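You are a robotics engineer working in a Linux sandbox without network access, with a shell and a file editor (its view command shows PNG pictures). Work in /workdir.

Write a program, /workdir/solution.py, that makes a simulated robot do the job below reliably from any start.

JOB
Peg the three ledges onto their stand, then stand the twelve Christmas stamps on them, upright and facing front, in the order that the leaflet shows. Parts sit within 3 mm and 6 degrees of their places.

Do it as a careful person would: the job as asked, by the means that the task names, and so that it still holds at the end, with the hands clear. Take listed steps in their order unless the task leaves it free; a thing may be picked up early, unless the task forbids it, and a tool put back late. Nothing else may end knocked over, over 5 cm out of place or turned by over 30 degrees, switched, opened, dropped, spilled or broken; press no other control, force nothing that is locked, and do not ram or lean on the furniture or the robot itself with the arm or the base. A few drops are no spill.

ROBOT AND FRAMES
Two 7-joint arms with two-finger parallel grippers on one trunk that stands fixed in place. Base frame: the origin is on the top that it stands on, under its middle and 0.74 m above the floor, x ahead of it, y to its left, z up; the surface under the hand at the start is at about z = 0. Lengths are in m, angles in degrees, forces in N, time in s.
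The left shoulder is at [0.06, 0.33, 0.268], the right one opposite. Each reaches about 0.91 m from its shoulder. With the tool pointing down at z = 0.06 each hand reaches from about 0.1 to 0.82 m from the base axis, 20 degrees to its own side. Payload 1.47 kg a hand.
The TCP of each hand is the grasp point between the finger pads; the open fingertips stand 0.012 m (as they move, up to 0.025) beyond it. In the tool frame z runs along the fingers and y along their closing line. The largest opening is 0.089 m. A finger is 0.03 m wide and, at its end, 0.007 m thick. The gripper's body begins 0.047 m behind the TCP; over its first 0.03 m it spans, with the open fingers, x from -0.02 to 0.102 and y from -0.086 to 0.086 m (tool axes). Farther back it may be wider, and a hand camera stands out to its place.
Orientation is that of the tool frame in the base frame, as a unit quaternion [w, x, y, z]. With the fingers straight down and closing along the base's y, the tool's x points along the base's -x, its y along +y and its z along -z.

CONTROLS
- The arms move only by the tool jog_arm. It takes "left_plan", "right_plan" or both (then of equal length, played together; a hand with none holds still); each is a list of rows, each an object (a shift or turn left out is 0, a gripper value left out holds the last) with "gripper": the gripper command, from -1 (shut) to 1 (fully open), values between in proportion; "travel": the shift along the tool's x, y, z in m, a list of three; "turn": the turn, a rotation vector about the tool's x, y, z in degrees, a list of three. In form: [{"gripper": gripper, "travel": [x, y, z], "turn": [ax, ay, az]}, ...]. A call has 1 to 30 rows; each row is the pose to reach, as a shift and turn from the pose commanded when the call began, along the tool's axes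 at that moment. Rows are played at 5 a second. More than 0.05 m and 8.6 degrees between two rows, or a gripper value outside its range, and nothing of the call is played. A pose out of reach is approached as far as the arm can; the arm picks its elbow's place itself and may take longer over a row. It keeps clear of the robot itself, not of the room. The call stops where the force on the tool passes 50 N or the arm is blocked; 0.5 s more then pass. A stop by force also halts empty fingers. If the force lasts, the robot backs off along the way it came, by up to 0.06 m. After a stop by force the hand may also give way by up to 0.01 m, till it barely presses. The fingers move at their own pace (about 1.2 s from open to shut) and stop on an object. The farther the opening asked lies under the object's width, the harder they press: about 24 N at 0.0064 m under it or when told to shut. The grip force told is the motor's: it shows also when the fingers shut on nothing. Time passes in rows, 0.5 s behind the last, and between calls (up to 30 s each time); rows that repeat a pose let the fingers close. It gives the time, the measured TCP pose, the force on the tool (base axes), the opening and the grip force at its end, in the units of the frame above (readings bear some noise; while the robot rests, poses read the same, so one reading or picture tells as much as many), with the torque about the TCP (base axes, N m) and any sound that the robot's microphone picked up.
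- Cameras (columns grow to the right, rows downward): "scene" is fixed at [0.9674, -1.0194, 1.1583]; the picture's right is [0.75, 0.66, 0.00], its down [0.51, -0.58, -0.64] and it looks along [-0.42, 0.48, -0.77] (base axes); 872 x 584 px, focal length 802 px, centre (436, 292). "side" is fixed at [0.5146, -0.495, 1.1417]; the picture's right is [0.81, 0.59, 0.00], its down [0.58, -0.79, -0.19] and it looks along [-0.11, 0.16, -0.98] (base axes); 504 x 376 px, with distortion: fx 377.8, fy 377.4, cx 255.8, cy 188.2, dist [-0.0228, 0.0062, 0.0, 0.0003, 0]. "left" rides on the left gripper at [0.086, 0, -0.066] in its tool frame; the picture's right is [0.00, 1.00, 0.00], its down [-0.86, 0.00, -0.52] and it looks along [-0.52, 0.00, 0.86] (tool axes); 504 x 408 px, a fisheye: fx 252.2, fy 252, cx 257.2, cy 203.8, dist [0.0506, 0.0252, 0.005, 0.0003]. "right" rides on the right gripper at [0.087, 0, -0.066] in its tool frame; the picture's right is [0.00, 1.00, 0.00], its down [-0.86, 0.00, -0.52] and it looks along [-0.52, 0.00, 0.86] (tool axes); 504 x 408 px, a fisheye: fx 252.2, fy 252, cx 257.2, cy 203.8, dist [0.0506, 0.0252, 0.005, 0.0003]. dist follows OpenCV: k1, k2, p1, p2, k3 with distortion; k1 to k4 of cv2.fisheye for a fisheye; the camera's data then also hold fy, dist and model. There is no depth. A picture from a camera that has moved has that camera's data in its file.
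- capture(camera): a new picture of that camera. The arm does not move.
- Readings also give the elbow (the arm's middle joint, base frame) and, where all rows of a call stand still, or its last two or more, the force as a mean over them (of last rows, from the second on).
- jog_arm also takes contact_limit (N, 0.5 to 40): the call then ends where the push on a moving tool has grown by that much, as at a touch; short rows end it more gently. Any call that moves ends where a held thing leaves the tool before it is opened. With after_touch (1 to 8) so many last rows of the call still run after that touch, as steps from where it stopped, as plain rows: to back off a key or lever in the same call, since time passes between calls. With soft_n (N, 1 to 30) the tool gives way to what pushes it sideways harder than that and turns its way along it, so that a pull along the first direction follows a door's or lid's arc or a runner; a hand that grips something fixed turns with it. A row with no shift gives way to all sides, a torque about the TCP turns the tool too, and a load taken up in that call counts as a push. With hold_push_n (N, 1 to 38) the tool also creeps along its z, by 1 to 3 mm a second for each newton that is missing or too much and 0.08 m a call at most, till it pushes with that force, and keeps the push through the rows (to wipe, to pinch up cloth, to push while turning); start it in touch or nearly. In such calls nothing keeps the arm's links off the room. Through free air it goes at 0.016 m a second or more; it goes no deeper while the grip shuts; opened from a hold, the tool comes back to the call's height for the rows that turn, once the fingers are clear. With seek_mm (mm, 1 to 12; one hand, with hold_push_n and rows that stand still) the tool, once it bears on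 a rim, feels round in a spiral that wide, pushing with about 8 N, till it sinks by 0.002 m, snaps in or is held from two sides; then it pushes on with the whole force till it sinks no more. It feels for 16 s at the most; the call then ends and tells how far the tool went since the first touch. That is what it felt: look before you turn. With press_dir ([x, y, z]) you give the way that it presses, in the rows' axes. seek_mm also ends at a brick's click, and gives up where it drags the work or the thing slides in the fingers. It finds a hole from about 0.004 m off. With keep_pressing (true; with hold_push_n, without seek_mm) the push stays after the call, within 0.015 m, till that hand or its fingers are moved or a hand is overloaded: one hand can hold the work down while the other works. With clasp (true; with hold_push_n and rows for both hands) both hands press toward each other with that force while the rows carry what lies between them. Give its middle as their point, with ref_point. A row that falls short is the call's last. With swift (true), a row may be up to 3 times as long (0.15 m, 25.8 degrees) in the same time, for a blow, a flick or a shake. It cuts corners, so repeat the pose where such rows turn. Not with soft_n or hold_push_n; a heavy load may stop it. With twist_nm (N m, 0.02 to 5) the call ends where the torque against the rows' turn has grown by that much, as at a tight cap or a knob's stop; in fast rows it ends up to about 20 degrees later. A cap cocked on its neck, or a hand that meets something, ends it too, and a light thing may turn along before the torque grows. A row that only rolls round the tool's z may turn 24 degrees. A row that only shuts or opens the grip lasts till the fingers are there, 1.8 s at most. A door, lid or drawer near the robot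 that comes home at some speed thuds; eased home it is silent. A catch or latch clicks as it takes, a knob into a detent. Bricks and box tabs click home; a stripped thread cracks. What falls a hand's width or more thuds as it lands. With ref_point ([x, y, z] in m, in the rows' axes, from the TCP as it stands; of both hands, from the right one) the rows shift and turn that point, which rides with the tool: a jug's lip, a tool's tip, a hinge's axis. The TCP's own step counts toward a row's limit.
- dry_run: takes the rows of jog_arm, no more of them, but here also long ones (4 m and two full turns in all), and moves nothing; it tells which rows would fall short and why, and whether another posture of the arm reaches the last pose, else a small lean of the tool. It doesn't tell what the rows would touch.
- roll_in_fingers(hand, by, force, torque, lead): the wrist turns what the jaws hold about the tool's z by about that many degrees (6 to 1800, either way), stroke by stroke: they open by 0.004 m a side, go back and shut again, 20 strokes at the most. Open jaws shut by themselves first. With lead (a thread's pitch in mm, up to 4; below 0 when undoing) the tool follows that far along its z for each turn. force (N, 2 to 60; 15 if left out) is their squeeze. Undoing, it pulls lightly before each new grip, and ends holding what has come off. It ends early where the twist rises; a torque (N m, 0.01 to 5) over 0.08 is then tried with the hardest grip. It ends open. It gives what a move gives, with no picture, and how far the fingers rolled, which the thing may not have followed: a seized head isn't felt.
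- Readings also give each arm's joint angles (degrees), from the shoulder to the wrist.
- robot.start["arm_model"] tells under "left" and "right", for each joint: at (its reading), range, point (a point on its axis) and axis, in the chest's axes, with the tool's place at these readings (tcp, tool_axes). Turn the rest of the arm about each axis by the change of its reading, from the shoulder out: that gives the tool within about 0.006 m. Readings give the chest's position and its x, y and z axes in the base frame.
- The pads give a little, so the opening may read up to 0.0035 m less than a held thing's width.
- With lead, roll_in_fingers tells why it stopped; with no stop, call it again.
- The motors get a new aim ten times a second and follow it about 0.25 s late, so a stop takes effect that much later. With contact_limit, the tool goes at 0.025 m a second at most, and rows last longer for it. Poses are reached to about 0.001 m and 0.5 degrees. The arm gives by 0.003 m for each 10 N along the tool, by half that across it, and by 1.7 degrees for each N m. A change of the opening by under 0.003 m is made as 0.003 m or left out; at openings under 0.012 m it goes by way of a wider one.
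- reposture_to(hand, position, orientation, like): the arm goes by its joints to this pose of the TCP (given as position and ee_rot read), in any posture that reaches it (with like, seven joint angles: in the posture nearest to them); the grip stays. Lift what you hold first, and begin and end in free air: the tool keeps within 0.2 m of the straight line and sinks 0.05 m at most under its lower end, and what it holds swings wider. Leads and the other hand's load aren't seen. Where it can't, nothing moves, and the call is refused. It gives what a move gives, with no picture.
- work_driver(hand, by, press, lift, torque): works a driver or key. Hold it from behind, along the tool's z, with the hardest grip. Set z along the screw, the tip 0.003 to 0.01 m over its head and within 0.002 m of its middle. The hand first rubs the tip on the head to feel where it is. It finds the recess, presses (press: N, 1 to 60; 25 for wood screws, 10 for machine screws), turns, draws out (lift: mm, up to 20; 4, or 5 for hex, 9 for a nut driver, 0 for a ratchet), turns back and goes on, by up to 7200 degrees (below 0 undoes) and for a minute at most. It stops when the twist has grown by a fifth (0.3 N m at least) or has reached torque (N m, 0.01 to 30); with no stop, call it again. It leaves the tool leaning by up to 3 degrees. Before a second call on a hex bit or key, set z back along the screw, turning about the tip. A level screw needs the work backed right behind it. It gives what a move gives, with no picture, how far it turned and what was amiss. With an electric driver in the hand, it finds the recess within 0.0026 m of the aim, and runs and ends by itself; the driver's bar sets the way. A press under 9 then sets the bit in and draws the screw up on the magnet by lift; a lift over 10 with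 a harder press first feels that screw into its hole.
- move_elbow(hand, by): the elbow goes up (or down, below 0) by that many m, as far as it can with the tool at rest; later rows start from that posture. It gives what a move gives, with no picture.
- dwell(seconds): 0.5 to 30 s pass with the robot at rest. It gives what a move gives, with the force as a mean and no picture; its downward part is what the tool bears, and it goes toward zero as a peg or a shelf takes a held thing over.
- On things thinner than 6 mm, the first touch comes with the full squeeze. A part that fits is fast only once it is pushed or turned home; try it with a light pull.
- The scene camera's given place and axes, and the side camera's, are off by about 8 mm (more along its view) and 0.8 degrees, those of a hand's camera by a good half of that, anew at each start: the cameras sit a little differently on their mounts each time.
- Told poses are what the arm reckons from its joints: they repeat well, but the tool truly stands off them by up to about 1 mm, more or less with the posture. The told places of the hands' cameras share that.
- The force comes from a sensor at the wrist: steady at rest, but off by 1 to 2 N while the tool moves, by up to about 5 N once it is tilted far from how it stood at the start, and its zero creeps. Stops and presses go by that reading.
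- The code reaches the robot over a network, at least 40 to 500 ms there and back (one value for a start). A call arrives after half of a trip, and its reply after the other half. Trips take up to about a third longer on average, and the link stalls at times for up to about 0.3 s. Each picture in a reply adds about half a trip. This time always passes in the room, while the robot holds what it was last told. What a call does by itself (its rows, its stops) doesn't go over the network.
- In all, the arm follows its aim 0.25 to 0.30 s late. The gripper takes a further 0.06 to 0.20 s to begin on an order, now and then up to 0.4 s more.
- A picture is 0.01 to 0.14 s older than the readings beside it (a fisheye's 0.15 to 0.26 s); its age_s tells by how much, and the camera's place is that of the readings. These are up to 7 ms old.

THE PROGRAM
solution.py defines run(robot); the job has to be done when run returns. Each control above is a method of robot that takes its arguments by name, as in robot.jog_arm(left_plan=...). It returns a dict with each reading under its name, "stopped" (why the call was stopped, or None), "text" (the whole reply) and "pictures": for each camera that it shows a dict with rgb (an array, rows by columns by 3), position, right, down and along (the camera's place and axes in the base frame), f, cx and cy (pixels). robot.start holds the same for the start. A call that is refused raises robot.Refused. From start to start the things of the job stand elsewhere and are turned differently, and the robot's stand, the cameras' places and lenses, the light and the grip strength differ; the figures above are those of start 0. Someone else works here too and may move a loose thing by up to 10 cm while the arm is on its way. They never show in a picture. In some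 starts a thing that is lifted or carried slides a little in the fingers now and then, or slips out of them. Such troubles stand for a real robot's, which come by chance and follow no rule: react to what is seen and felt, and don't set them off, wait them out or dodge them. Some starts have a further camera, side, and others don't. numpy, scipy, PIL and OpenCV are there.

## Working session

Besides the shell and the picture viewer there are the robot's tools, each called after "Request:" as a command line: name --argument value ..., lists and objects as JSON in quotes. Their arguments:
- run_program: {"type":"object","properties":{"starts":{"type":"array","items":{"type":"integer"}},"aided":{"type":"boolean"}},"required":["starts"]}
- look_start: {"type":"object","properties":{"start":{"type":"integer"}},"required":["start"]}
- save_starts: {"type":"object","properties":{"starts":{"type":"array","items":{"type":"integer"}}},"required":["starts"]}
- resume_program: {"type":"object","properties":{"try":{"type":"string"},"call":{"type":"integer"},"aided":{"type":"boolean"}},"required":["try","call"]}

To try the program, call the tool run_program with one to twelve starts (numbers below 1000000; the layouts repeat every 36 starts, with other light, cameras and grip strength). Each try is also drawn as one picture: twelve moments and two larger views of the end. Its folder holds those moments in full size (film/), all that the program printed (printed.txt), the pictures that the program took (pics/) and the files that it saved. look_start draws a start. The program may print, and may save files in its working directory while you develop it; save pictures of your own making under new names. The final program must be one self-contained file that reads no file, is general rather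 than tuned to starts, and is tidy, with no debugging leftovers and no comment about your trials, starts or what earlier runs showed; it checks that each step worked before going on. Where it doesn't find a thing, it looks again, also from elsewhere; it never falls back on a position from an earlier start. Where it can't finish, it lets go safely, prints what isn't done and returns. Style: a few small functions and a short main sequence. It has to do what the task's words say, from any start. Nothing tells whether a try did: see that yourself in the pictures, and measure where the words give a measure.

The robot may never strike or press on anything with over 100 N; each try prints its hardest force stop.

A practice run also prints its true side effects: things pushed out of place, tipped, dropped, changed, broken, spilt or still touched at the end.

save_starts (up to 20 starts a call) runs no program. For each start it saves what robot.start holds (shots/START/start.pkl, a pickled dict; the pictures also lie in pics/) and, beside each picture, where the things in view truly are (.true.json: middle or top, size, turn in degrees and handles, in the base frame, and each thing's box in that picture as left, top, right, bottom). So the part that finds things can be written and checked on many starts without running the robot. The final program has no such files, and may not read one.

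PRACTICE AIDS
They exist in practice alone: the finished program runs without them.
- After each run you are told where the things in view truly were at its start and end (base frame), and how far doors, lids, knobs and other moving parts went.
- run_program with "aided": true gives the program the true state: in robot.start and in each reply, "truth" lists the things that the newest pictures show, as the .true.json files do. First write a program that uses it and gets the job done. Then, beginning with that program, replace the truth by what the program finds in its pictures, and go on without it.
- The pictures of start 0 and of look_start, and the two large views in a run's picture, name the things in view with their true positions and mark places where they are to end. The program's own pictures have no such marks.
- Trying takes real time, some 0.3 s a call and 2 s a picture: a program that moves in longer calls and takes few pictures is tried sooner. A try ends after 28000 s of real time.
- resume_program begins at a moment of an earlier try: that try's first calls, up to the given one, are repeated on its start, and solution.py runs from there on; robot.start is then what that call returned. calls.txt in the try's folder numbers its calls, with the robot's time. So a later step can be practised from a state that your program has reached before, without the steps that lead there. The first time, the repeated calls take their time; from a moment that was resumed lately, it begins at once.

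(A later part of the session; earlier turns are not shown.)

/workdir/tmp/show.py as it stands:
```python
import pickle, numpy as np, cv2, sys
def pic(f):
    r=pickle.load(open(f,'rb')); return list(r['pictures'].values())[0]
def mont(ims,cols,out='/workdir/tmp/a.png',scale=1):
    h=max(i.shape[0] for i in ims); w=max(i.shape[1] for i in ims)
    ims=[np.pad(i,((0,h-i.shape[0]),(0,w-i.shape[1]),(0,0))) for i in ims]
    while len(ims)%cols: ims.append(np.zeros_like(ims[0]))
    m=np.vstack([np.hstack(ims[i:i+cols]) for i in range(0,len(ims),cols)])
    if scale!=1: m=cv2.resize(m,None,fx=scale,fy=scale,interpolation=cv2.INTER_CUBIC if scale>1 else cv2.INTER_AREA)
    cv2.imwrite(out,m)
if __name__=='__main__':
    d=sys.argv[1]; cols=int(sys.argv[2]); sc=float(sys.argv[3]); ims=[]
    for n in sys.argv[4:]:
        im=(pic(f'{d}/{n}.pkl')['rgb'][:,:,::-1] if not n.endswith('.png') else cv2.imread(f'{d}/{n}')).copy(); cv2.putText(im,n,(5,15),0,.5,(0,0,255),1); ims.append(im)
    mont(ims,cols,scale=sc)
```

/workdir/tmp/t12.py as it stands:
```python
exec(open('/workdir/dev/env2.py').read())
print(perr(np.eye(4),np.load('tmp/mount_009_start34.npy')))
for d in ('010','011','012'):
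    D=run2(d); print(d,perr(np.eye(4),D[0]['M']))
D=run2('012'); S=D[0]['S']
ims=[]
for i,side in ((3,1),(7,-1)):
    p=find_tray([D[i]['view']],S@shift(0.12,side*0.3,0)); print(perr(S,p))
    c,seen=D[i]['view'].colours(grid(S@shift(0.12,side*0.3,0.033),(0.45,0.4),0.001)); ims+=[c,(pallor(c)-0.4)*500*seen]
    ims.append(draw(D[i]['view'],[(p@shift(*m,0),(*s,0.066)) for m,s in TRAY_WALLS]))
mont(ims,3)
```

```bash
cd /workdir && cat src/p3.py
```

```text
# ---------------------------------------------------------------- the bench

# Hand poses to look from, in the frame of the stand (x to its front) as it was first seen.
FRONT, MIDDLE = tool(0.12, 0, 0.24, 0, -36), tool(0.2, 0, 0.2)
ACROSS = {-1: tool(0.05, -0.08, 0.18, -90, 30), 1: tool(0.06, 0.09, 0.18, 90, 25)}
OVER = {-1: [tool(0.16, -0.26, 0.16, -60, 15), tool(0.18, -0.26, 0.16, 50, 10), tool(0.14, -0.28, 0.16, 0, 15)],
        0: [MIDDLE, raised(MIDDLE, 0.08), shift(0.06, 0, 0.05) @ MIDDLE],
        1: [tool(0.22, 0.28, 0.16, -40, -15), tool(0.14, 0.28, 0.16, 0, 15)]}  # the two trays and the mat between
PARKED = tool(0.36, 0.5, 0.34, -135)  # the left hand, out of the way
AT_LEAFLET = [tool(-0.1, -0.33, 0.27, 20, -48), tool(-0.08, -0.36, 0.28, 10, -42), tool(-0.06, -0.28, 0.28, 25, -48)]


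class Bench:
    """The arms, and what is known of the things on the table."""

    def __init__(self, robot):
        self.robot, self.arm, self.left = robot, Arm(robot, "right"), Arm(robot, "left")
        self.mount = np.eye(4)
        self.table = self.stand = shift(0.29, -0.275, 0)  # where the search for the stand begins
        self.pegged = dict.fromkeys(range(3), False)
        self.leaflet, self.trays, self.stamps = None, {}, []
        self.ledges, self.laid = [], []  # the loose ledges, and where some are known to lie right side up
        self.tare, self.trail = 0, []  # the empty hand's load, and its way since it took hold of something

    def boxes(self, but=None):
        boxes = [(self.stand @ shift((x - 0.054) / 2, 0, 0), (x + 0.106, 0.328, 2 * z + 0.03)) for x, z in STEPS]
        boxes += [(tray @ shift(*middle, 0), (*size, 0.066)) for tray in self.trays.values() for middle, size in TRAY_WALLS]
        boxes += [(raised(ledge, LEDGE[2] / 2), LEDGE) for ledge in self.ledges if ledge is not but]
        boxes += [stamp.box() for stamp in self.stamps if stamp.pose is not None and stamp is not but]
        return boxes + ([] if self.leaflet is None else [(self.leaflet @ shift(-0.03, -0.055, 0), (0.3, 0.42, 0.01))])

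    def room(self, hand, opening, width=None, but=None):
        """How far a hand at that pose, as it shuts to `width`, is from the mat and all but one of the things."""
        points = apply(hand, hand_points(opening, width or opening))
        return min(clearance(points, self.boxes(but)), points[:, 2].min() - MAT)

    def travel(self, pose):
        """Swings to a pose in free air, by way of a point before the stand if the direct way is not clear."""
        arm = self.arm
        ends = min(self.room(arm.pose, arm.opening), max(self.room(pose, arm.opening), 0.002))
        for least, via in itertools.product((0.025, 0.01), ([], *([self.table @ tool(0.2, y, 0.22)] for y in (0, -0.2, 0.2)))):
            route = [(stop, arm.posture(stop)) for stop in (*via, pose)]
            if all(joints is not None for _, joints in route):
                legs = itertools.pairwise([arm.joints, *(joints for _, joints in route)])
                way = [arm.forward(joints) for leg in legs for joints in np.linspace(*leg, 12)]
                if min(self.room(hand, arm.opening) for hand in way) > min(least, ends - 0.002):
                    with contextlib.suppress(self.robot.Refused):
                        return [arm.swing(*stop) for stop in route]
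        raise Trouble("the hand has no clear way")

    def look(self, place=None):
        """A picture from where the hand is, or with open fingers from another place."""
        if place is not None:
            self.travel(place)
            self.arm.go(self.arm.aim, FULL_OPENING, rest=2)
        return View(self.robot.capture(camera="right")["pictures"]["right"], self.mount)

    def take(self, hand, width):
        """Goes down to a pose and shuts the fingers on something of that width."""
        self.tare = self.arm.load
        if not self.arm.feel(hand, 4, 0.003):
            raise Trouble("the fingers met something on their way down")
        self.arm.grip(0)
        if abs(self.arm.opening - width) > 0.003:
            raise Trouble("the fingers did not get the right hold")
        self.trail = [self.arm.aim]

    def carry(self, pose, **options):
        self.arm.go(pose, **options)
        if self.arm.opening < 0.002:
            raise Trouble("it slipped out of the fingers")
        if not near(self.arm.pose, pose, 0.006):
            raise Trouble("it met something on its way")
        self.trail.append(pose)

    def lift(self, height):
        self.carry(raised(self.arm.aim, height), step=0.015)
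        if self.arm.load > self.tare + 2.5:
            raise Trouble("something else hangs on it")

    def set_in(self, pose, rim, tries, limit):
        """Lowers what is held past a rim of that height till it bears; `tries` are shifts aside, each with its slack."""
        arm = self.arm
        for aside, slack in tries:
            aim = shift(*aside, 0) @ pose
            arm.go(raised(aim, rim + 0.005), step=0.01)
            if arm.feel(raised(aim, -0.007), limit, 0.007 + slack):
                if arm.pose[2, 3] < aim[2, 3] - 0.005:
                    raise Trouble("there is nothing under it")
                return
            arm.go(raised(arm.aim, 0.004))
        raise Trouble("it does not go down into its place")

    def put_down(self, pose):
        """Lowers what is held onto the mat and lets go."""
        self.trail = [pose]
        self.carry(raised(pose, 0.03))
        self.arm.feel(raised(pose, -0.004), 2, 0.008)
        self.let_go(Z * 0.06)

    def let_go(self, away, margin=0.01):
        """Opens the fingers a little and draws them back."""
        self.trail = []
        self.arm.grip(self.arm.opening + margin)
        self.arm.go(shift(away) @ self.arm.aim, step=0.015, rest=3)

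    def back_off(self):
        """Puts back what the hand holds where it took it, and lifts the hand clear."""
        arm = self.arm
        with contextlib.suppress(Trouble):
            arm.go(arm.aim, rest=4)
            if self.trail and arm.opening > 0.002:
                for pose in self.trail[:0:-1]:
                    arm.go(pose)
                arm.feel(self.trail[0], 4, 0.003)
        self.let_go(Z * 0.06)


# ---------------------------------------------------------------- looking round

def first(results, trouble):
    """The first result that is not None."""
    for result in results:
        if result is not None:
            return result
    raise Trouble(trouble)


def glance_at_stand(bench):
    """The stand's rough pose, and the picture from its front that shows it."""
    for offset in ((0, 0, 0), (0, 0, 0.06), (0, 0.12, 0.06), (0, -0.12, 0.06)):
        view = bench.look(bench.stand @ shift(offset) @ FRONT)
        stand = find_stand([view], bench.stand, bench.pegged)
        if stand is not None:
            return stand, view
    raise Trouble("the stand was not found")


def measure_stand(bench):
    """Notes the stand's exact pose from a close look at each of its ends, and gives these pictures."""
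    for _ in range(3):
        views = {side: bench.look(bench.stand @ ACROSS[side]) for side in (1, -1)}
        stand = find_stand(views.values(), bench.stand, bench.pegged)
        if stand is not None and near(stand, bench.stand, 0.02):
            bench.stand = stand
            return views
        bench.stand = glance_at_stand(bench)[0]
    raise Trouble("the stand's pegs were not found")


def read_order(bench, place):
    view = bench.look(bench.table @ place)
    bench.leaflet = find_leaflet(view)
    stamps = [] if bench.leaflet is None else read_leaflet(view, bench.leaflet)
    return stamps if [stamp.row for stamp in stamps] == [0] * 4 + [1] * 4 + [2] * 4 else None


def survey(bench):
    """Finds the stand, sets the camera by a round of pictures, and reads the leaflet."""
    bench.table = bench.stand = glance_at_stand(bench)[0]
    views = {side: [bench.look(bench.table @ place) for place in (ACROSS[side], *OVER[side])] for side in (1, -1)}
    bench.mount = find_mount(views[1] + views[-1], bench.table @ shift(0.12, 0, TRAY_FLOOR + THICKNESS))
    bench.stamps = first((read_order(bench, place) for place in AT_LEAFLET), "the leaflet could not be read")
    for side, (_, *over) in views.items():
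        for view in over:
            view.pose = view.told @ bench.mount
        note_area(bench, side, over)
    measure_stand(bench)
    bench.laid = note_ledges(bench, 3)


def on_floor(bench, pose):
    """The pose of a stamp that lies face up there, in a tray or on the mat."""
    in_tray = any(all(abs((inv(tray) @ pose)[:2, 3]) < (0.14, 0.095)) for tray in bench.trays.values())
    return shift(*pose[:2, 3], (TRAY_FLOOR if in_tray else MAT) + THICKNESS) @ turn(Z, heading_of(pose))


def note_area(bench, side, views):
    """Notes the tray on that side of the table (none in the middle), and the stamps that lie face up there."""
    middle = bench.table @ shift(0.12, side * 0.3, 0)
    tray = find_tray(views, middle) if side else None
    if tray is not None:
        bench.trays[side] = tray
    for view, stamp in itertools.product(views, bench.stamps):
        pose = None if stamp.stands else stamp.seek(view, on_floor(bench, middle), 0.2, ALL_ROUND, FLAT)
        if pose is not None:
            stamp.pose = stamp.align([view], on_floor(bench, pose), FLAT)[0]


def note_ledges(bench, count):
    """Notes and gives the loose ledges, the highest and rearmost first; looks again till that many are found."""
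    ledges = []
    for place in (*OVER[0], FRONT):
        if len(ledges) < count:
            found = find_ledges(bench.look(bench.table @ place), bench.table @ shift(0.1, 0, 0))
            ledges += [ledge for ledge in found if not any(near(ledge, other, 0.012) for other in ledges)]
    if not ledges:
        raise Trouble("no ledge was found")
    bench.ledges = sorted(ledges, key=lambda ledge: (-ledge[2, 3], ledge[0, 3]))
    return bench.ledges


def examine(bench, stamp, point):
    """The stamp's pose from close looks at a point from several sides, or None."""
    views = []
    for heading in (0, 70, -70, 140, -140):
        place = tool(*point, heading, -10) @ shift(0.013, 0, -0.097)
        if bench.room(place, FULL_OPENING) > 0.01 and bench.arm.reaches(place):
            views.append(bench.look(place))
            pose, likeness = stamp.spot(views, point) if len(views) > 1 else (None, 0)
            if likeness > 0.95:
                break
    if len(views) < 2:
        return None
    if likeness < 0.85:
        pose = find_back(views[0], stamp, on_floor(bench, shift(point)))
    elif near(pose, on_floor(bench, pose), 0.005, 10):
        pose = stamp.align(views, on_floor(bench, pose), FLAT)[0]
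    return pose


def strays(bench, stamp, views):
    """The places on the mat or the stand, front ones first, of wooden things other than the known stamps."""
    points = []
    for view in views:
        for outline in find_lumps(view, stamp.wood() - 0.05, bench.stamps):
            ray = view.on_level((outline.min(0) + outline.max(0)) / 2, np.arange(0.19, 0.02, -0.004)[:, None])
            point = next((point for point in ray if clearance([point], bench.boxes()[:3]) < 0.01), ray[-1])
            x, y, _ = apply(inv(bench.table), point)
            if -0.08 < x < 0.3 and abs(y) < 0.42 and all(np.linalg.norm(point - other) > 0.03 for other in points):
                points.append(point)
    return sorted(points, key=lambda point: -point[0])


def hunt(bench, stamp):
    """Looks over the table till the stamp is found, however it lies."""
    views = []
    for side in sorted(OVER, key=lambda side: abs((inv(bench.table) @ bench.arm.pose)[1, 3] - side * 0.3)):
        views += [bench.look(bench.table @ place) for place in OVER[side]]
        note_area(bench, side, views[-len(OVER[side]):])
        if stamp.pose is not None:
            stamp.pose = examine(bench, stamp, stamp.box()[0][:3, 3])
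        if stamp.pose is not None:
            return
    stamp.pose = first((examine(bench, stamp, point) for point in strays(bench, stamp, views)), "it was not found")


# ---------------------------------------------------------------- the ledges

LEDGE_GRASP = pinch(LEDGE[0], 0, -0.01, 0.011, -90, 40)
PEG_TRIES = [(aside, 0.003) for aside in ((0, 0), (-0.0015, 0), (0.0015, 0), (0, -0.0015), (0, 0.0015))]


def take_lip(bench, ledge):
    """Takes a ledge by a lip, be it level or leaning back; gives that grasp, or None if it has no lip on top."""
    arm = bench.arm
    for lean, lip in ((0, 0.0165), (35, -0.0165))[:1 if ledge[2, 3] == MAT else 2]:
        grasp = pinch(0.018, lip, 0, 0, -90)
        hand = raised(ledge, LEDGE_FLOOR) @ turn(Y, lean) @ grasp
        bench.travel(hand @ shift(0, 0, -0.07))
        arm.go(hand @ shift(0, 0, -0.025), 0.018, rest=5)
        arm.feel(hand @ shift(0, 0, 0.008), 3, 0.003)
        arm.grip(0)
        if arm.opening > 0.002:
            bench.trail = [arm.aim]
            return raised(grasp, LEDGE_FLOOR)
        bench.let_go(hand[:3, 2] * -0.07)
    return None


def turn_over(bench, ledge, slot):
    """Takes a ledge by its sides; over the slot, the left hand rolls it by half a turn and hands it back."""
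    left, grasp, aloft = bench.left, pinch(LEDGE[0], 0, 0, 0.006, -90), raised(slot, 0.17)
    parked, end = (left.aim, left.joints), aloft @ shift(0, 0.13, LEDGE[2] / 2) @ turn(X, 90)
    bench.arm.go(raised(ledge @ grasp, 0.025), LEDGE[0] + 0.006, rest=5)
    bench.take(ledge @ grasp, LEDGE[0])
    bench.lift(0.01)
    bench.carry(aloft @ grasp)
    try:
        left.go(end @ shift(0, 0, -0.08), 0.05)
        left.feel(end, 6, 0.003)
        left.grip(0)
        if left.opening < 0.01:
            raise Trouble("the left hand did not get it")
        bench.let_go(Z * 0.04)
        for angle in (-90, -180):
            left.go(end @ turn(Z, angle))
        bench.take(aloft @ grasp, LEDGE[0])
    finally:
        left.grip(0.05)
        left.go(left.aim @ shift(0, 0, -0.08))
        left.swing(*parked)
    bench.put_down(slot @ grasp)


def lay_out(bench, ledge):
    """Lays a ledge right side up where the mat is most free."""
    body = box_points(-LEDGE / 2, LEDGE / 2, 5)
    slot = max((bench.table @ shift(x, 0, MAT) for x in np.arange(0.125, 0.27, 0.005)),
               key=lambda slot: clearance(apply(slot, body), bench.boxes(ledge)))
    grasp = take_lip(bench, ledge)
    if grasp is None:
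        return turn_over(bench, ledge, slot)
    bench.carry(shift(0.005, 0, 0.025) @ bench.arm.aim, step=0.01)
    bench.carry(raised(slot, ledge[2, 3] + 0.025) @ grasp)
    bench.put_down(slot @ grasp)
    bench.laid.append(slot)


def choose_ledge(bench, count):
    """The rearmost ledge with room for the fingers, and the opening for it; any that lie astray are laid out first."""
    for _ in range(5):
        ledges = note_ledges(bench, count)
        astray = [ledge for ledge in ledges if not any(near(ledge, laid, 0.005, 3) for laid in bench.laid)]
        for ledge, opening in itertools.product(ledges, LEDGE[0] + np.array([0.014, 0.007])):
            if not astray and bench.room(ledge @ LEDGE_GRASP, opening, LEDGE[0], ledge) > 0.001:
                bench.laid = [other for other in ledges if other is not ledge]
                return ledge, opening
        lay_out(bench, (astray or ledges)[0])
    raise Trouble("no ledge comes to lie flat and free")


def pick_ledge(bench, ledge, opening):
    hand = ledge @ LEDGE_GRASP
    bench.travel(raised(hand, 0.1))
    bench.arm.go(raised(hand, 0.025), opening, rest=4)
    if not shows(bench.look(), darkness, HOLES[0], 1, ledge, 0.003):
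        raise Trouble("the ledge has moved")
    bench.take(hand, LEDGE[0])
    if not shows(bench.look(), darkness, HOLES[0], 1, ledge, 0.003):
        raise Trouble("the ledge has moved")


def shows(view, feature, mark, enough, pose, reach):
    """Whether a mark of the thing at that pose is within reach of its place."""
    found, score = search(marks_in([view], feature, [mark], enough), pose, 2 * reach, 0.0004, [0])
    return score > 0.25 and near(found, pose, reach)


def peg_ledge(bench, row):
    arm, (x, z) = bench.arm, STEPS[row]
    pick_ledge(bench, *choose_ledge(bench, row + 1))
    seat = bench.stand @ shift(x, 0, z) @ LEDGE_GRASP
    bench.lift(0.02)
    bench.carry(bench.stand @ shift(0.135, 0, MAT + 0.02) @ LEDGE_GRASP, contact_limit=6)
    bench.carry(raised(arm.aim, seat[2, 3] + 0.03 - arm.aim[2, 3]))
    bench.carry(shift(0.054, 0, 0.03) @ seat, rest=3)
    view = bench.look()
    if not shows(view, darkness, HOLES[0], 1, arm.pose @ inv(LEDGE_GRASP), 0.008):
        raise Trouble("the ledge has slid in the fingers")
    if not shows(view, warmth, pegs({row: False})[0], 0.1, bench.stand, 0.007):
        raise Trouble("the stand has moved")
    bench.carry(raised(seat, 0.023), step=0.015)
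    bench.set_in(seat, PEG_TIP + 0.003, PEG_TRIES, 5)
    bench.let_go(Z * 0.05)
    arm.go(shift(0.1 - x, 0, 0) @ arm.aim)


def ledge_is_on(bench, row):
    bench.pegged[row] = True
    views, (x, z) = measure_stand(bench), STEPS[row]
    bench.pegged[row] = all(shows_tip(view, bench.stand @ shift(x, side * PEG_Y, z + PEG_TIP)) for side, view in views.items())
    return bench.pegged[row]


# ---------------------------------------------------------------- the stamps

LIP_TRIES = [((x, 0), slack) for slack in (0.001, 0.002) for x in (0, -0.002, 0.002)]
# Ways to move a stamp: the fingers' tilt from its face, and how far from lying flat it is set down.
MOVES = [(0, 0), (20, 0), (-20, 0), (45, 0), (70, 25), (90, 35), (110, 90), (135, 90), (155, 100)]


def standing_grasp(stamp):
    """The hold by the sides, from the front and above, with which a stamp is stood on its ledge."""
    height, width = stamp.size
    return pinch(width, height / 2 - 0.0196, 0, -0.0115, 0, 45)


def above(hand, height):
    """A pose over a grasp, in the plane between the fingers."""
    return shift((Z - hand[:3, 1] * hand[2, 1]) * height) @ hand


def can_take(bench, stamp, hand, opening, width):
    way = [above(hand, height) for height in (0, 0.02, 0.045, 0.07)]
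    return (abs(hand[2, 1]) < 0.45 and all(bench.room(pose, opening, width, stamp) > 0.001 for pose in way)
            and bench.arm.reaches(way[0], way[-1]))


def confirm(stamp, view):
    pose = stamp.seek(view, stamp.pose, 0.005, [0], FLAT)
    if pose is None or not near(pose, stamp.pose, 0.006, 6):
        raise Trouble("it has moved")
    stamp.pose = pose


def pick_stamp(bench, stamp, grasp, width, opening):
    """Takes hold of a stamp, after a last look at its print if the hand comes from that side."""
    bench.travel(above(stamp.pose @ grasp, 0.07))
    bench.arm.go(above(stamp.pose @ grasp, 0.03), opening, rest=4)
    if grasp[2, 2] < -0.5:
        confirm(stamp, bench.look())
    bench.arm.go(above(stamp.pose @ grasp, 0.025))
    bench.take(stamp.pose @ grasp, width)


def free_spot(bench, stamp, grasp, lean):
    """The hand pose at which this grasp sets the stamp down on the mat with room to take it again, or None."""
    corners = box_points((*-stamp.size / 2, -THICKNESS), (*stamp.size / 2, 0), 2)
    for y, heading in itertools.product((0, -0.08, 0.08), (0, 45, -45, 90, -90)):
        flat = on_floor(bench, bench.table @ shift(0.2, y, 0) @ turn(Z, heading - heading_of(grasp @ turn(X, 180))))
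        pose = flat @ turn(grasp[:3, 1], -lean)
        hand = raised(pose @ grasp, MAT - apply(pose, corners)[:, 2].min())
        if can_take(bench, stamp, hand, 0.075, 0.04) and (lean >= 90 or is_ready(bench, stamp, flat, 0.075)):
            return hand
    return None


def plan_move(bench, stamp):
    """A grasp that has room at the stamp, its width and opening, and the hand pose to set the stamp down at."""
    for (tilt, lean), margin, quarter in itertools.product(MOVES, (0.016, 0.006), range(4)):
        width = stamp.size[1 - quarter % 2]
        grasp = pinch(width, 0, 0, -THICKNESS / 2, 90 * quarter, tilt) @ shift(0, 0, -0.0035)
        if can_take(bench, stamp, stamp.pose @ grasp, width + margin, width):
            hand = free_spot(bench, stamp, grasp, lean)
            if hand is not None:
                return grasp, width, width + margin, hand
    raise Trouble("the fingers have no room at it")


def bring_out(bench, stamp):
    """Moves a stamp that the standing grasp cannot take to the free mat, and turns its face upward."""
    grasp, width, opening, hand = plan_move(bench, stamp)
    pick_stamp(bench, stamp, grasp, width, opening)
    stamp.pose, pose = None, hand @ inv(grasp)
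    bench.lift(0.07)
    bench.travel(raised(hand, 0.07))
    bench.put_down(hand)
    stamp.pose = pose if pose[2, 2] < 0.5 else examine(bench, stamp, apply(pose, -Z * THICKNESS / 2))


def is_ready(bench, stamp, pose, opening):
    """Whether the standing grasp can take the stamp at that pose."""
    return (near(pose, on_floor(bench, pose), 0.001, 1) and abs(heading_of(pose)) < 100
            and can_take(bench, stamp, pose @ standing_grasp(stamp), opening, stamp.size[1]))


def make_ready(bench, stamp):
    """Finds the stamp and moves it till the standing grasp can take it; gives the opening for that."""
    for _ in range(5):
        if stamp.pose is None:
            hunt(bench, stamp)
        for opening in stamp.size[1] + np.array([0.016, 0.008]):
            if is_ready(bench, stamp, stamp.pose, opening):
                return opening
        bring_out(bench, stamp)
    raise Trouble("it does not come to lie flat and free")


def stand_stamp(bench, stamp):
    arm, place, opening = bench.arm, stamp.place(bench.stand), make_ready(bench, stamp)
    pick_stamp(bench, stamp, standing_grasp(stamp), stamp.size[1], opening)
    view = bench.look()
    confirm(stamp, view)
    held, grasp = Stamp(stamp.row, stamp.column, stamp.size, (view, stamp.pose)), inv(stamp.pose) @ arm.pose
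    bench.lift(0.05)
    bench.carry(tool(*arm.aim[:3, 3], heading_of(stamp.pose), 15))
    for y in (np.clip((inv(bench.stand) @ arm.aim)[1, 3], -0.17, 0.17), (inv(bench.stand) @ place)[1, 3]):
        bench.carry(bench.stand @ tool(0.16, y, 0.085, 0, 15))
    for offset, guard in (((-0.03, 0, 0.06), {}), ((-0.014, 0, 0), {"contact_limit": 6})):
        bench.carry(place @ shift(offset) @ grasp, rest=2, **guard)
        view = bench.look()
        pose = held.seek(view, arm.pose @ inv(grasp), 0.008, [0], HELD)
        if pose is None or not near(arm.pose, pose @ standing_grasp(stamp), 0.015, 12):
            raise Trouble("it has slid in the fingers")
        grasp = inv(held.align([view], pose, HELD, 0.0004)[0]) @ arm.pose
    bench.set_in(place @ grasp, LEDGE[2] - LEDGE_FLOOR, LIP_TRIES, 2)
    bench.let_go(arm.aim[:3, 2] * -0.05)
    arm.go(arm.aim @ shift(0, 0, -0.05))


def stamp_is_on(bench, stamp):
    stand, view = glance_at_stand(bench)
    if not near(stand, bench.stand, 0.006, 2):
        bench.stand = stand
        measure_stand(bench)
    for other in bench.stamps:
        if other.stands or other is stamp:
            place = other.place(bench.stand)
            pose = other.seek(view, place, 0.006, [0], (1, 2))
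            other.stands = pose is not None and near(pose, place, 0.008)
            other.pose = place if other.stands else None
    return stamp.stands


# ---------------------------------------------------------------- the job

def persist(bench, step, is_done, thing, attempts):
    """Tries a step till its check holds; after trouble, the hand is first made safe."""
    for _ in range(attempts):
        try:
            step(bench, thing)
        except (Trouble, bench.robot.Refused) as trouble:
            print(f"{step.__name__} {thing}: {trouble}")
            bench.back_off()
        if is_done(bench, thing):
            return True
    return False


def run(robot):
    bench = Bench(robot)
    try:
        bench.left.go(PARKED, step=0.04)
        survey(bench)
        for row in (2, 1, 0):
            if not persist(bench, peg_ledge, ledge_is_on, row, 5):
                raise Trouble(f"ledge {row + 1} is not on its pegs")
        bench.ledges = []
        for stamp in bench.stamps * 2:
            if not stamp.stands:
                persist(bench, stand_stamp, stamp_is_on, stamp, 2)
    except (Trouble, robot.Refused) as trouble:
        print(f"Stopped: {trouble}")
    for stamp in bench.stamps:
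        if not stamp.stands:
            print(f"Not done: {stamp}")
```

```bash
cd /workdir && ls runs | tail -15 && ls runs/026_start5 && tail -30 runs/026_start5/dbg.txt && tail -8 runs/026_start5/calls.txt && cat dev/debug.py && cat dev/show.py
```

```text
023_start7
023_start9
024_start1
024_start10
024_start15
024_start7
025_start1
025_start13
025_start15
025_start6
026_start11
026_start13
026_start2
026_start5
026_start8
calls.txt
dbg.txt
film
film.png
log.json
pics
printed.txt
solution.py
    search find_ledges [-0.6 -0.3  0.2] score 0.33
    search find_ledges [0.3 0.6 0. ] score 0.50
    search find_ledges [-0.3 -0.   0.3] score 0.34
    search find_ledges [-0.6  0.  -0. ] score 0.63
    search find_ledges [-0.3 -0.   0.1] score 0.53
    search find_ledges [1.8  0.02 0.5 ] score 0.25
    search find_ledges [1.19 0.61 0.5 ] score 0.16
    search find_ledges [ 2.1 -2.1 -0. ] score 0.00
  (359 t=683 repo peg_ledge/choose_ledge/lay_out/take_lip/travel/swing) [ 372.3 -363.3  244.6] F[-0.2, 0.5, 0.3] o=0.0887 q[ -6 -32   0 143   0  68  82]  
  (360 t=685 jog_ peg_ledge/choose_ledge/lay_out/take_lip/go) [ 372.5 -363.4  199.8] F[-0.5, 0.1, 0.2] o=0.0184 q[ -6 -29   0 149   0  60  83]  
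  (361 t=688 jog_ peg_ledge/choose_ledge/lay_out/take_lip/feel/go) [ 372.8 -363.5  166.4] F[-0.3, 0.3, 0.2] o=0.0184 q[ -6 -26   0 153   0  54  83]  
  (362 t=690 jog_ peg_ledge/choose_ledge/lay_out/take_lip/grip/go) [ 372.8 -363.5  166.4] F[-0.4, 0.2, 0.2] o=0.0000 q[ -6 -26   0 153   0  54  83]  
  (363 t=692 jog_ peg_ledge/choose_ledge/lay_out/take_lip/let_go/grip/go) [ 372.8 -363.6  166.4] F[-0.4, 0.3, 0.1] o=0.0101 q[ -6 -26   0 153   0  54  83]  
  (364 t=694 jog_ peg_ledge/choose_ledge/lay_out/take_lip/let_go/go) [ 372.7 -363.3  236.6] F[-0.2, 0.5, 0.2] o=0.0101 q[ -7 -31   1 144   0  67  83]  
  (365 t=696 repo peg_ledge/choose_ledge/lay_out/take_lip/travel/swing) [ 397.  -362.8  236.7] F[-0.3, -0.2, 0.3] o=0.0101 q[ -6   4   3 111  -3 100  86]  
  (366 t=698 jog_ peg_ledge/choose_ledge/lay_out/take_lip/go) [ 371.4 -363.1  200.1] F[0.3, -0.5, 0.5] o=0.0180 q[ -6   1   3 120  -3  93  86]  
  (367 t=701 jog_ peg_ledge/choose_ledge/lay_out/take_lip/feel/go) [ 352.2 -363.7  172.7] F[0.2, -0.2, 0.1] o=0.0180 q[ -6   0   2 127  -3  88  86]  
  (368 t=703 jog_ peg_ledge/choose_ledge/lay_out/take_lip/grip/go) [ 352.2 -363.7  172.8] F[0.2, -0.3, 0.2] o=0.0000 q[ -6   0   2 127  -3  88  86]  
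  (369 t=705 jog_ peg_ledge/choose_ledge/lay_out/take_lip/let_go/grip/go) [ 352.2 -363.7  172.7] F[0.2, -0.3, 0.2] o=0.0101 q[ -6   0   2 127  -3  88  86]  
  (370 t=707 jog_ peg_ledge/choose_ledge/lay_out/take_lip/let_go/go) [ 392.4 -362.6  230.5] F[0.1, -0.3, 0.1] o=0.0101 q[ -6   4   3 112  -3  99  86]  
  (371 t=710 jog_ peg_ledge/choose_ledge/lay_out/turn_over/go) [ 356.1 -363.5  192.4] F[-0.1, 0.5, 0.3] o=0.0419 q[ -4 -32  -2 152  -1  60  83]  
  (372 t=712 jog_ peg_ledge/choose_ledge/lay_out/turn_over/take/feel/go) [ 356.2 -363.6  167.9] F[-0.2, 0.4, 0.2] o=0.0419 q[ -5 -30  -2 155  -1  55  83]  
  (373 t=714 jog_ peg_ledge/choose_ledge/lay_out/turn_over/take/grip/go) [ 356.2 -363.6  167.9] F[-0.3, 0.5, 0.3] o=0.0000 q[ -5 -30  -2 155  -1  55  83]  
peg_ledge 0: the fingers did not get the right hold
  (374 t=716 jog_ back_off/go) [ 356.2 -363.6  167.9] F[-0.3, 0.5, 0.3] o=0.0000 q[ -5 -30  -2 155  -1  55  83]  
  (375 t=718 jog_ back_off/let_go/grip/go) [ 356.2 -363.6  167.8] F[-0.2, 0.4, 0.4] o=0.0101 q[ -5 -30  -2 155  -1  55  83]  
  (376 t=720 jog_ back_off/let_go/go) [ 355.9 -363.5  227.9] F[-0.2, 0.5, 0.4] o=0.0101 q[ -5 -35  -1 148  -1  67  83]  
the hand has no clear way
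FAILED [(-7, 1, 103, 88, 49)]
END cpu 73.94913991600001
369 704.8 s jog_arm
370 707.0 s jog_arm
371 709.6 s jog_arm
372 712.2 s jog_arm
373 714.4 s jog_arm
374 716.0 s jog_arm
375 717.9 s jog_arm
376 720.1 s jog_arm


# ================================================================ development log
import json as _json, sys as _sys, time as _time
np.set_printoptions(precision=2, suppress=True, linewidth=220)
_LOG, _T = [], {}
_print0, _F = print, open('dbg.txt', 'w')
def print(*a):
    _print0(*a, file=_F, flush=True)
    if not str(a[0]).startswith('  '): _print0('[pic %d]' % len(_LOG), *a)
_NAMES = [n + ' stamp' for n in ['snowman', 'candy cane', 'cottage', 'lantern', 'cocoa', 'wool hat', 'pudding', 'skate', 'sled', 'robin', 'drum', 'bow']]
def _chain(n=2):
    f, out = _sys._getframe(n), []
    while f and f.f_code.co_name not in ('run', '_run0'):
        if not f.f_code.co_name.startswith(('_', '<')) and f.f_code.co_name not in ('first', 'persist'): out.append(f.f_code.co_name)
        f = f.f_back
    return '/'.join(out[::-1])
def _pe(a, b): w = inv(a) @ b; return np.r_[w[:3, 3] * 1000, turn_of(w)]
class _Proxy:
    def __init__(s, robot): s._r = robot; s.start = robot.start; s.Refused = robot.Refused; s.n = 0; s.last = robot.start; s.bench = None
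    def __getattr__(s, name):
        def call(**k):
            s.n += 1
            r = getattr(s._r, name)(**k)
            if name == 'capture':
                b = s.bench
                _LOG.append(dict(tag='%03d' % len(_LOG), who=_chain(), call=s.n, truth=r.get('truth'), pose=b.arm.pose.tolist(), aim=b.arm.aim.tolist(), opening=b.arm.opening, cam=k['camera'], mount=b.mount.tolist(), stand=b.stand.tolist()))
                _json.dump(_LOG, open('log.json', 'w'))
                print('  [pic %03d call %d] %s' % (len(_LOG) - 1, s.n, _LOG[-1]['who']))
                new = {}
                for t in r.get('truth') or []: new.setdefault(t['name'], []).append(t)
                for nme, ts in new.items():
                    if len(ts) == 1 and nme != 'stamp ledge' and nme in _T and (np.linalg.norm(np.subtract(ts[0]['centre'], _T[nme][0]['centre'])) > 0.0015 or abs(ts[0]['tilt'] - _T[nme][0]['tilt']) > 2) and np.linalg.norm(np.subtract(ts[0]['centre'], b.arm.pose[:3, 3])) > 0.035:
                        print('    TRUTH', nme, _T[nme][0]['centre'], '->', ts[0]['centre'], ts[0]['yaw'], ts[0]['tilt'])
                _T.update(new)
            elif 'right_position' in r:
                s.last = r
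                extra = [l[:150] for l in r['text'].split('\n') if not l.startswith(('left', 'right', 'chest', 't:')) and 'as much as was asked' not in l]
                print('  (%d t=%.0f %s %s) %s F%s o=%.4f q%s %s %s' % (s.n, r['t'], name[:4], _chain(), np.array(r['right_position']) * 1000, r['right_wrist_force'], r['right_opening'], np.round(r['right_joint angles']).astype(int), 'TOUCH' if r['stopped'] and "row's line" in r['stopped'] else '', extra or ''))
            return r
        return call
_init0 = Bench.__init__
def _init(self, robot): _init0(self, robot); robot.bench = self; _T['bench'] = self
Bench.__init__ = _init
_seek0 = Stamp.seek
def _seek(self, view, guess, reach, turns, free):
    p = _seek0(self, view, guess, reach, turns, free); t = _T.get(_NAMES[self.row * 4 + self.column]); e = ''
    if p is not None and t:
        t = t[0]; e = _pe(shift(t['centre']) @ turn(Z, t['yaw'] - 90) @ turn(Y, 90 - t['tilt']) @ shift(0, 0, 0.012), p)
    if _sys._getframe(1).f_code.co_name == 'stamp_is_on' and p is not None and _T['like'] > 0.85: return p
    if reach < 0.05 or p is not None: print('    seek', self, 'like %.2f' % _T.get('like', 0), None if p is None else _pe(guess, p), 'err', e)
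    return p
Stamp.seek = _seek
_align0 = Stamp.align
def _align(self, *a): r = _align0(self, *a); _T['like'] = r[1]; return r
Stamp.align = _align
_search0 = search
def search(c, pose, reach, cell, turns):
    r = _search0(c, pose, reach, cell, turns); w = _sys._getframe(1).f_code.co_name
    if w not in ('scan',): print('    search', w, _pe(pose, r[0])[[0, 1, 5]], 'score %.2f' % r[1])
    return r
_fs0 = find_stand
def find_stand(*a):
    p = _fs0(*a); t = _T.get('ledge stand')
    if p is not None and t: print('    STAND err', _pe(shift(*t[0]['centre'][:2], 0) @ turn(Z, t[0]['yaw'] - 90), p)[[0, 1, 5]])
    return p
_st0 = shows_tip
def shows_tip(view, peg):
    red = view.colours(grid(peg, (0.024, 0.024), 0.001))[0][..., 0]; off = np.hypot(*np.mgrid[-12:13, -12:13])
    print('    tip', np.percentile(red[(off > 9) & (off < 12)], 90), np.median(red[off < 3])); return _st0(view, peg)
_si0 = Bench.set_in
def _set_in(self, pose, *a):
    _si0(self, pose, *a); print('    SETIN', (self.arm.pose[:3, 3] - pose[:3, 3]) * 1000)
Bench.set_in = _set_in
_spot0 = Stamp.spot
def _spot(self, views, point):
    p, l = _spot0(self, views, point); t = _T.get(_NAMES[self.row * 4 + self.column])
    print('    SPOT', self, len(views), 'like %.2f' % l, 'tilt %.0f' % np.degrees(np.arccos(p[2, 2])), 'err', t and (apply(p, [0, 0, -0.012]) - t[0]['centre']) * 1000, 'point err', t and (point - t[0]['centre']) * 1000); return p, l
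Stamp.spot = _spot
_fsp0 = free_spot
def free_spot(bench, stamp, grasp, lean):
    r = _fsp0(bench, stamp, grasp, lean); print('    MOVE', stamp, 'tilt %.0f lean %d' % (np.degrees(np.arccos(-grasp[2, 2])), lean), r is not None); return r
_run0 = run
def run(robot):
    t0 = _time.process_time(); _run0(_Proxy(robot)); print('END cpu', _time.process_time() - t0)
import sys; A=sys.argv[1:]
exec(open('/workdir/dev/env2.py').read())
ims=[];names=[]
for a in A[2:]:
    d,ks=a.split(':')
    D=list(load_run('/workdir/runs/'+d).values())
    for k in ks.split(','):
        ims.append(D[int(k)]['pic']['rgb']); names.append('%s.%s %s'%(d[9:],k,D[int(k)]['who'].split('/')[-2:][0]))
mont(ims,int(A[0]),scale=float(A[1]),names=names)
```

```bash
cd /workdir && grep -n "pic\|FAILED\|no ledge" runs/026_start13/dbg.txt | tail -12; grep -n "pic\|FAILED\|no ledge" runs/026_start8/dbg.txt | tail -12; cat dev/t12.py; cat dev/env2.py; cat dev/x_drop2.py
```

```text
795:  [pic 088 call 423] peg_ledge/choose_ledge/note_ledges/look
801:peg_ledge 0: no ledge was found
807:  [pic 089 call 429] ledge_is_on/measure_stand/look
810:  [pic 090 call 432] ledge_is_on/measure_stand/look
817:  [pic 091 call 435] peg_ledge/choose_ledge/note_ledges/look
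821:  [pic 092 call 438] peg_ledge/choose_ledge/note_ledges/look
824:  [pic 093 call 441] peg_ledge/choose_ledge/note_ledges/look
827:  [pic 094 call 444] peg_ledge/choose_ledge/note_ledges/look
833:peg_ledge 0: no ledge was found
839:  [pic 095 call 450] ledge_is_on/measure_stand/look
842:  [pic 096 call 453] ledge_is_on/measure_stand/look
847:FAILED [(-31, -1, 125, 90, 0)]
692:  [pic 087 call 458] peg_ledge/choose_ledge/note_ledges/look
694:peg_ledge 0: no ledge was found
700:  [pic 088 call 464] ledge_is_on/measure_stand/look
703:  [pic 089 call 467] ledge_is_on/measure_stand/look
714:  [pic 090 call 470] peg_ledge/choose_ledge/note_ledges/look
717:  [pic 091 call 473] peg_ledge/choose_ledge/note_ledges/look
720:  [pic 092 call 476] peg_ledge/choose_ledge/note_ledges/look
723:  [pic 093 call 479] peg_ledge/choose_ledge/note_ledges/look
725:peg_ledge 0: no ledge was found
731:  [pic 094 call 485] ledge_is_on/measure_stand/look
734:  [pic 095 call 488] ledge_is_on/measure_stand/look
743:FAILED [(-3, 1, 95, 90, 0)]
import sys; A=sys.argv[1:]
exec(open('/workdir/dev/env2.py').read())
cv2.setNumThreads(1)
for d in sorted(sum((glob.glob('/workdir/runs/%s*'%a) for a in A),[])):
    D=list(load_run(d).values()); M=np.array(D[-1]['mount']); out=[]
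    for k,e in enumerate(D):
        if not(e['who'].endswith(('choose_ledge/look','note_ledges/look')) or ('019' in d and e['who']=='look')) or not e['truth']: continue
        S=np.array(e['stand']); v=View(e['pic'],M); F=find_ledges(v,S@shift(0.1,0,0))
        T=[t for t in e['truth'] if t['name']=='stamp ledge']; used=set(); s=''
        for f in F:
            c=apply(f,[0,0,.0075]); j=int(np.argmin([np.linalg.norm(c-t['centre']) for t in T])); err=(c-T[j]['centre'])*1000; rel=(apply(inv(S),c)*1000).round().astype(int).tolist()
            if np.linalg.norm(err)>12: s+=' FALSE%s'%rel
            else:
                used.add(j)
                if T[j]['centre'][2]>0.016 or np.linalg.norm(err)>3: s+=' ok%s%s'%(rel,err.round().astype(int).tolist())
        for j,t in enumerate(T):
            rel=apply(inv(S),t['centre'])*1000
            if j not in used and not any(abs(rel[0]-x*1000)<3 and abs(rel[2]-z*1000-7.5)<2 for x,z in STEPS) and (t['centre'][2]>0.016 or v.pose[2,2]<-0.7): s+=' MISS%s t%d'%(rel.round().astype(int).tolist(),t['tilt'])
        if s: print(d[14:],k,'FRONT' if v.pose[2,2]>-0.7 else '',s[:230])
import sys,time,pickle,os,json,glob
sys.path[:0]=['/workdir/dev']
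for _f in ('p1','p2','p3'):
    if os.path.exists(f'/workdir/src/{_f}.py'): exec(compile(open(f'/workdir/src/{_f}.py').read(),_f,'exec'))
from data import load_run,mont
np.set_printoptions(precision=2,suppress=True,linewidth=200)
def getrun(d):
    D=load_run('/workdir/runs/'+d); M=np.load(f'/workdir/tmp/mount_{d}.npy')
    for e in D.values():
        if e['cam']=='right': e['view']=View(e['pic'],M)
    st=[t for t in D['over']['truth'] if t['name']=='ledge stand'][0]
    return D,shift(*st['centre'][:2],0)@turn(Z,st['yaw']-90)
NAMES=[n+' stamp' for n in ['snowman','candy cane','cottage','lantern','cocoa','wool hat','pudding','skate','sled','robin','drum','bow']]
SZ=np.array([(54,44),(52,40),(50,47),(53,42),(45,43),(46,41),(44,46),(47,45),(38,47),(42,44),(40,42),(41,46)])
def trueface(e,i):
    t=[t for t in e['truth'] if t['name']==NAMES[i]]
    if not t: return None
    t=t[0]; return shift(t['centre'])@turn(Z,t['yaw']-90)@turn(Y,90-t['tilt'])@shift(0,0,0.012)
def perr(a,b): w=inv(a)@b; return np.r_[w[:3,3]*1000,turn_of(w)]
def draw(view,boxes,top=True):
    im=view.rgb.astype(np.uint8).copy()
    for P,s in boxes:
        c=np.array([(-1,-1,1),(-1,1,1),(1,1,1),(1,-1,1),(-1,-1,1)])*np.divide(s,2)
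        pts=np.vstack([np.linspace(a,b,12) for a,b in zip(c,c[1:])])
        for u in view.pixels(apply(P,pts)): cv2.circle(im,(int(round(u[0])),int(round(u[1]))),1,(255,0,0),-1)
    return im
def run2(d):
    d=sorted(glob.glob('/workdir/runs/'+d+'*'))[0]; D=load_run(d); M=np.array(list(D.values())[-1]['mount'])
    for e in D.values():
        e['view']=View(e['pic'],M); e['stand']=np.array(e['stand']); e['M']=M
        st=[t for t in e['truth'] or [] if t['name']=='ledge stand']
        if st: e['S']=shift(*st[0]['centre'][:2],0)@turn(Z,st[0]['yaw']-90)
    return list(D.values())

import random as _random
_DROP = dict(x=None)
def _ledges(bench):
    out = [(*(apply(inv(bench.stand), t['centre']) * 1000).round().astype(int).tolist(), round(t['yaw']), t['tilt']) for t in _T['stamp ledge']]
    return [o for o in out if not (o[4] == 0 and (any(abs(o[0] - x * 1000) < 3 and abs(o[2] - z * 1000 - 7.5) < 2 for x, z in STEPS) or o[0] in (194, 195, 196, 259, 260, 261, 262)))]
_carry0 = Bench.carry
def _carry(self, pose, **k):
    x0, x1 = (apply(inv(self.stand), p[:3, 3])[0] for p in (self.arm.aim, pose))
    if _DROP['x'] is not None and 'lay_out' not in _chain() and 'turn_over' not in _chain() and x1 < _DROP['x'] < x0:
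        self.arm.go(shift((pose - self.arm.aim)[:3, 3] * (x0 - _DROP['x']) / (x0 - x1)) @ self.arm.aim)
        self.arm.grip(0.042); self.arm.grip(0); self.look()
        x = _DROP['x']; _DROP['x'] = _DROP['next'].pop() if _DROP['next'] else None
        raise Trouble('INJ %.0f %s' % (x * 1000, _ledges(self)))
    _carry0(self, pose, **k)
Bench.carry = _carry
def _run0(robot):
    bench = Bench(robot); bench.left.go(PARKED, step=0.04)
    survey(bench)
    rnd = _random.Random(int(robot.start['right_position'][0] * 1e6) + int(robot.start['pictures']['right']['rgb'].sum()))
    first_row = rnd.choice((2, 1, 0))
    for row in (2, 1, 0):
        _DROP['next'] = [rnd.uniform(STEPS[row][0] + 0.003, 0.1) for _ in range(3 - row)]; _DROP['x'] = _DROP['next'].pop()
        try: ok = persist(bench, peg_ledge, ledge_is_on, row, 7 - row)
        except Trouble as t: ok = False; print(t)
        if not ok: print('FAILED', _ledges(bench)); return
```

```bash
cd /workdir && python dev/show.py 4 0.9 026_start13:91,92,93,94 026_start8:90,91,92,93
```

```text
(no output)
```

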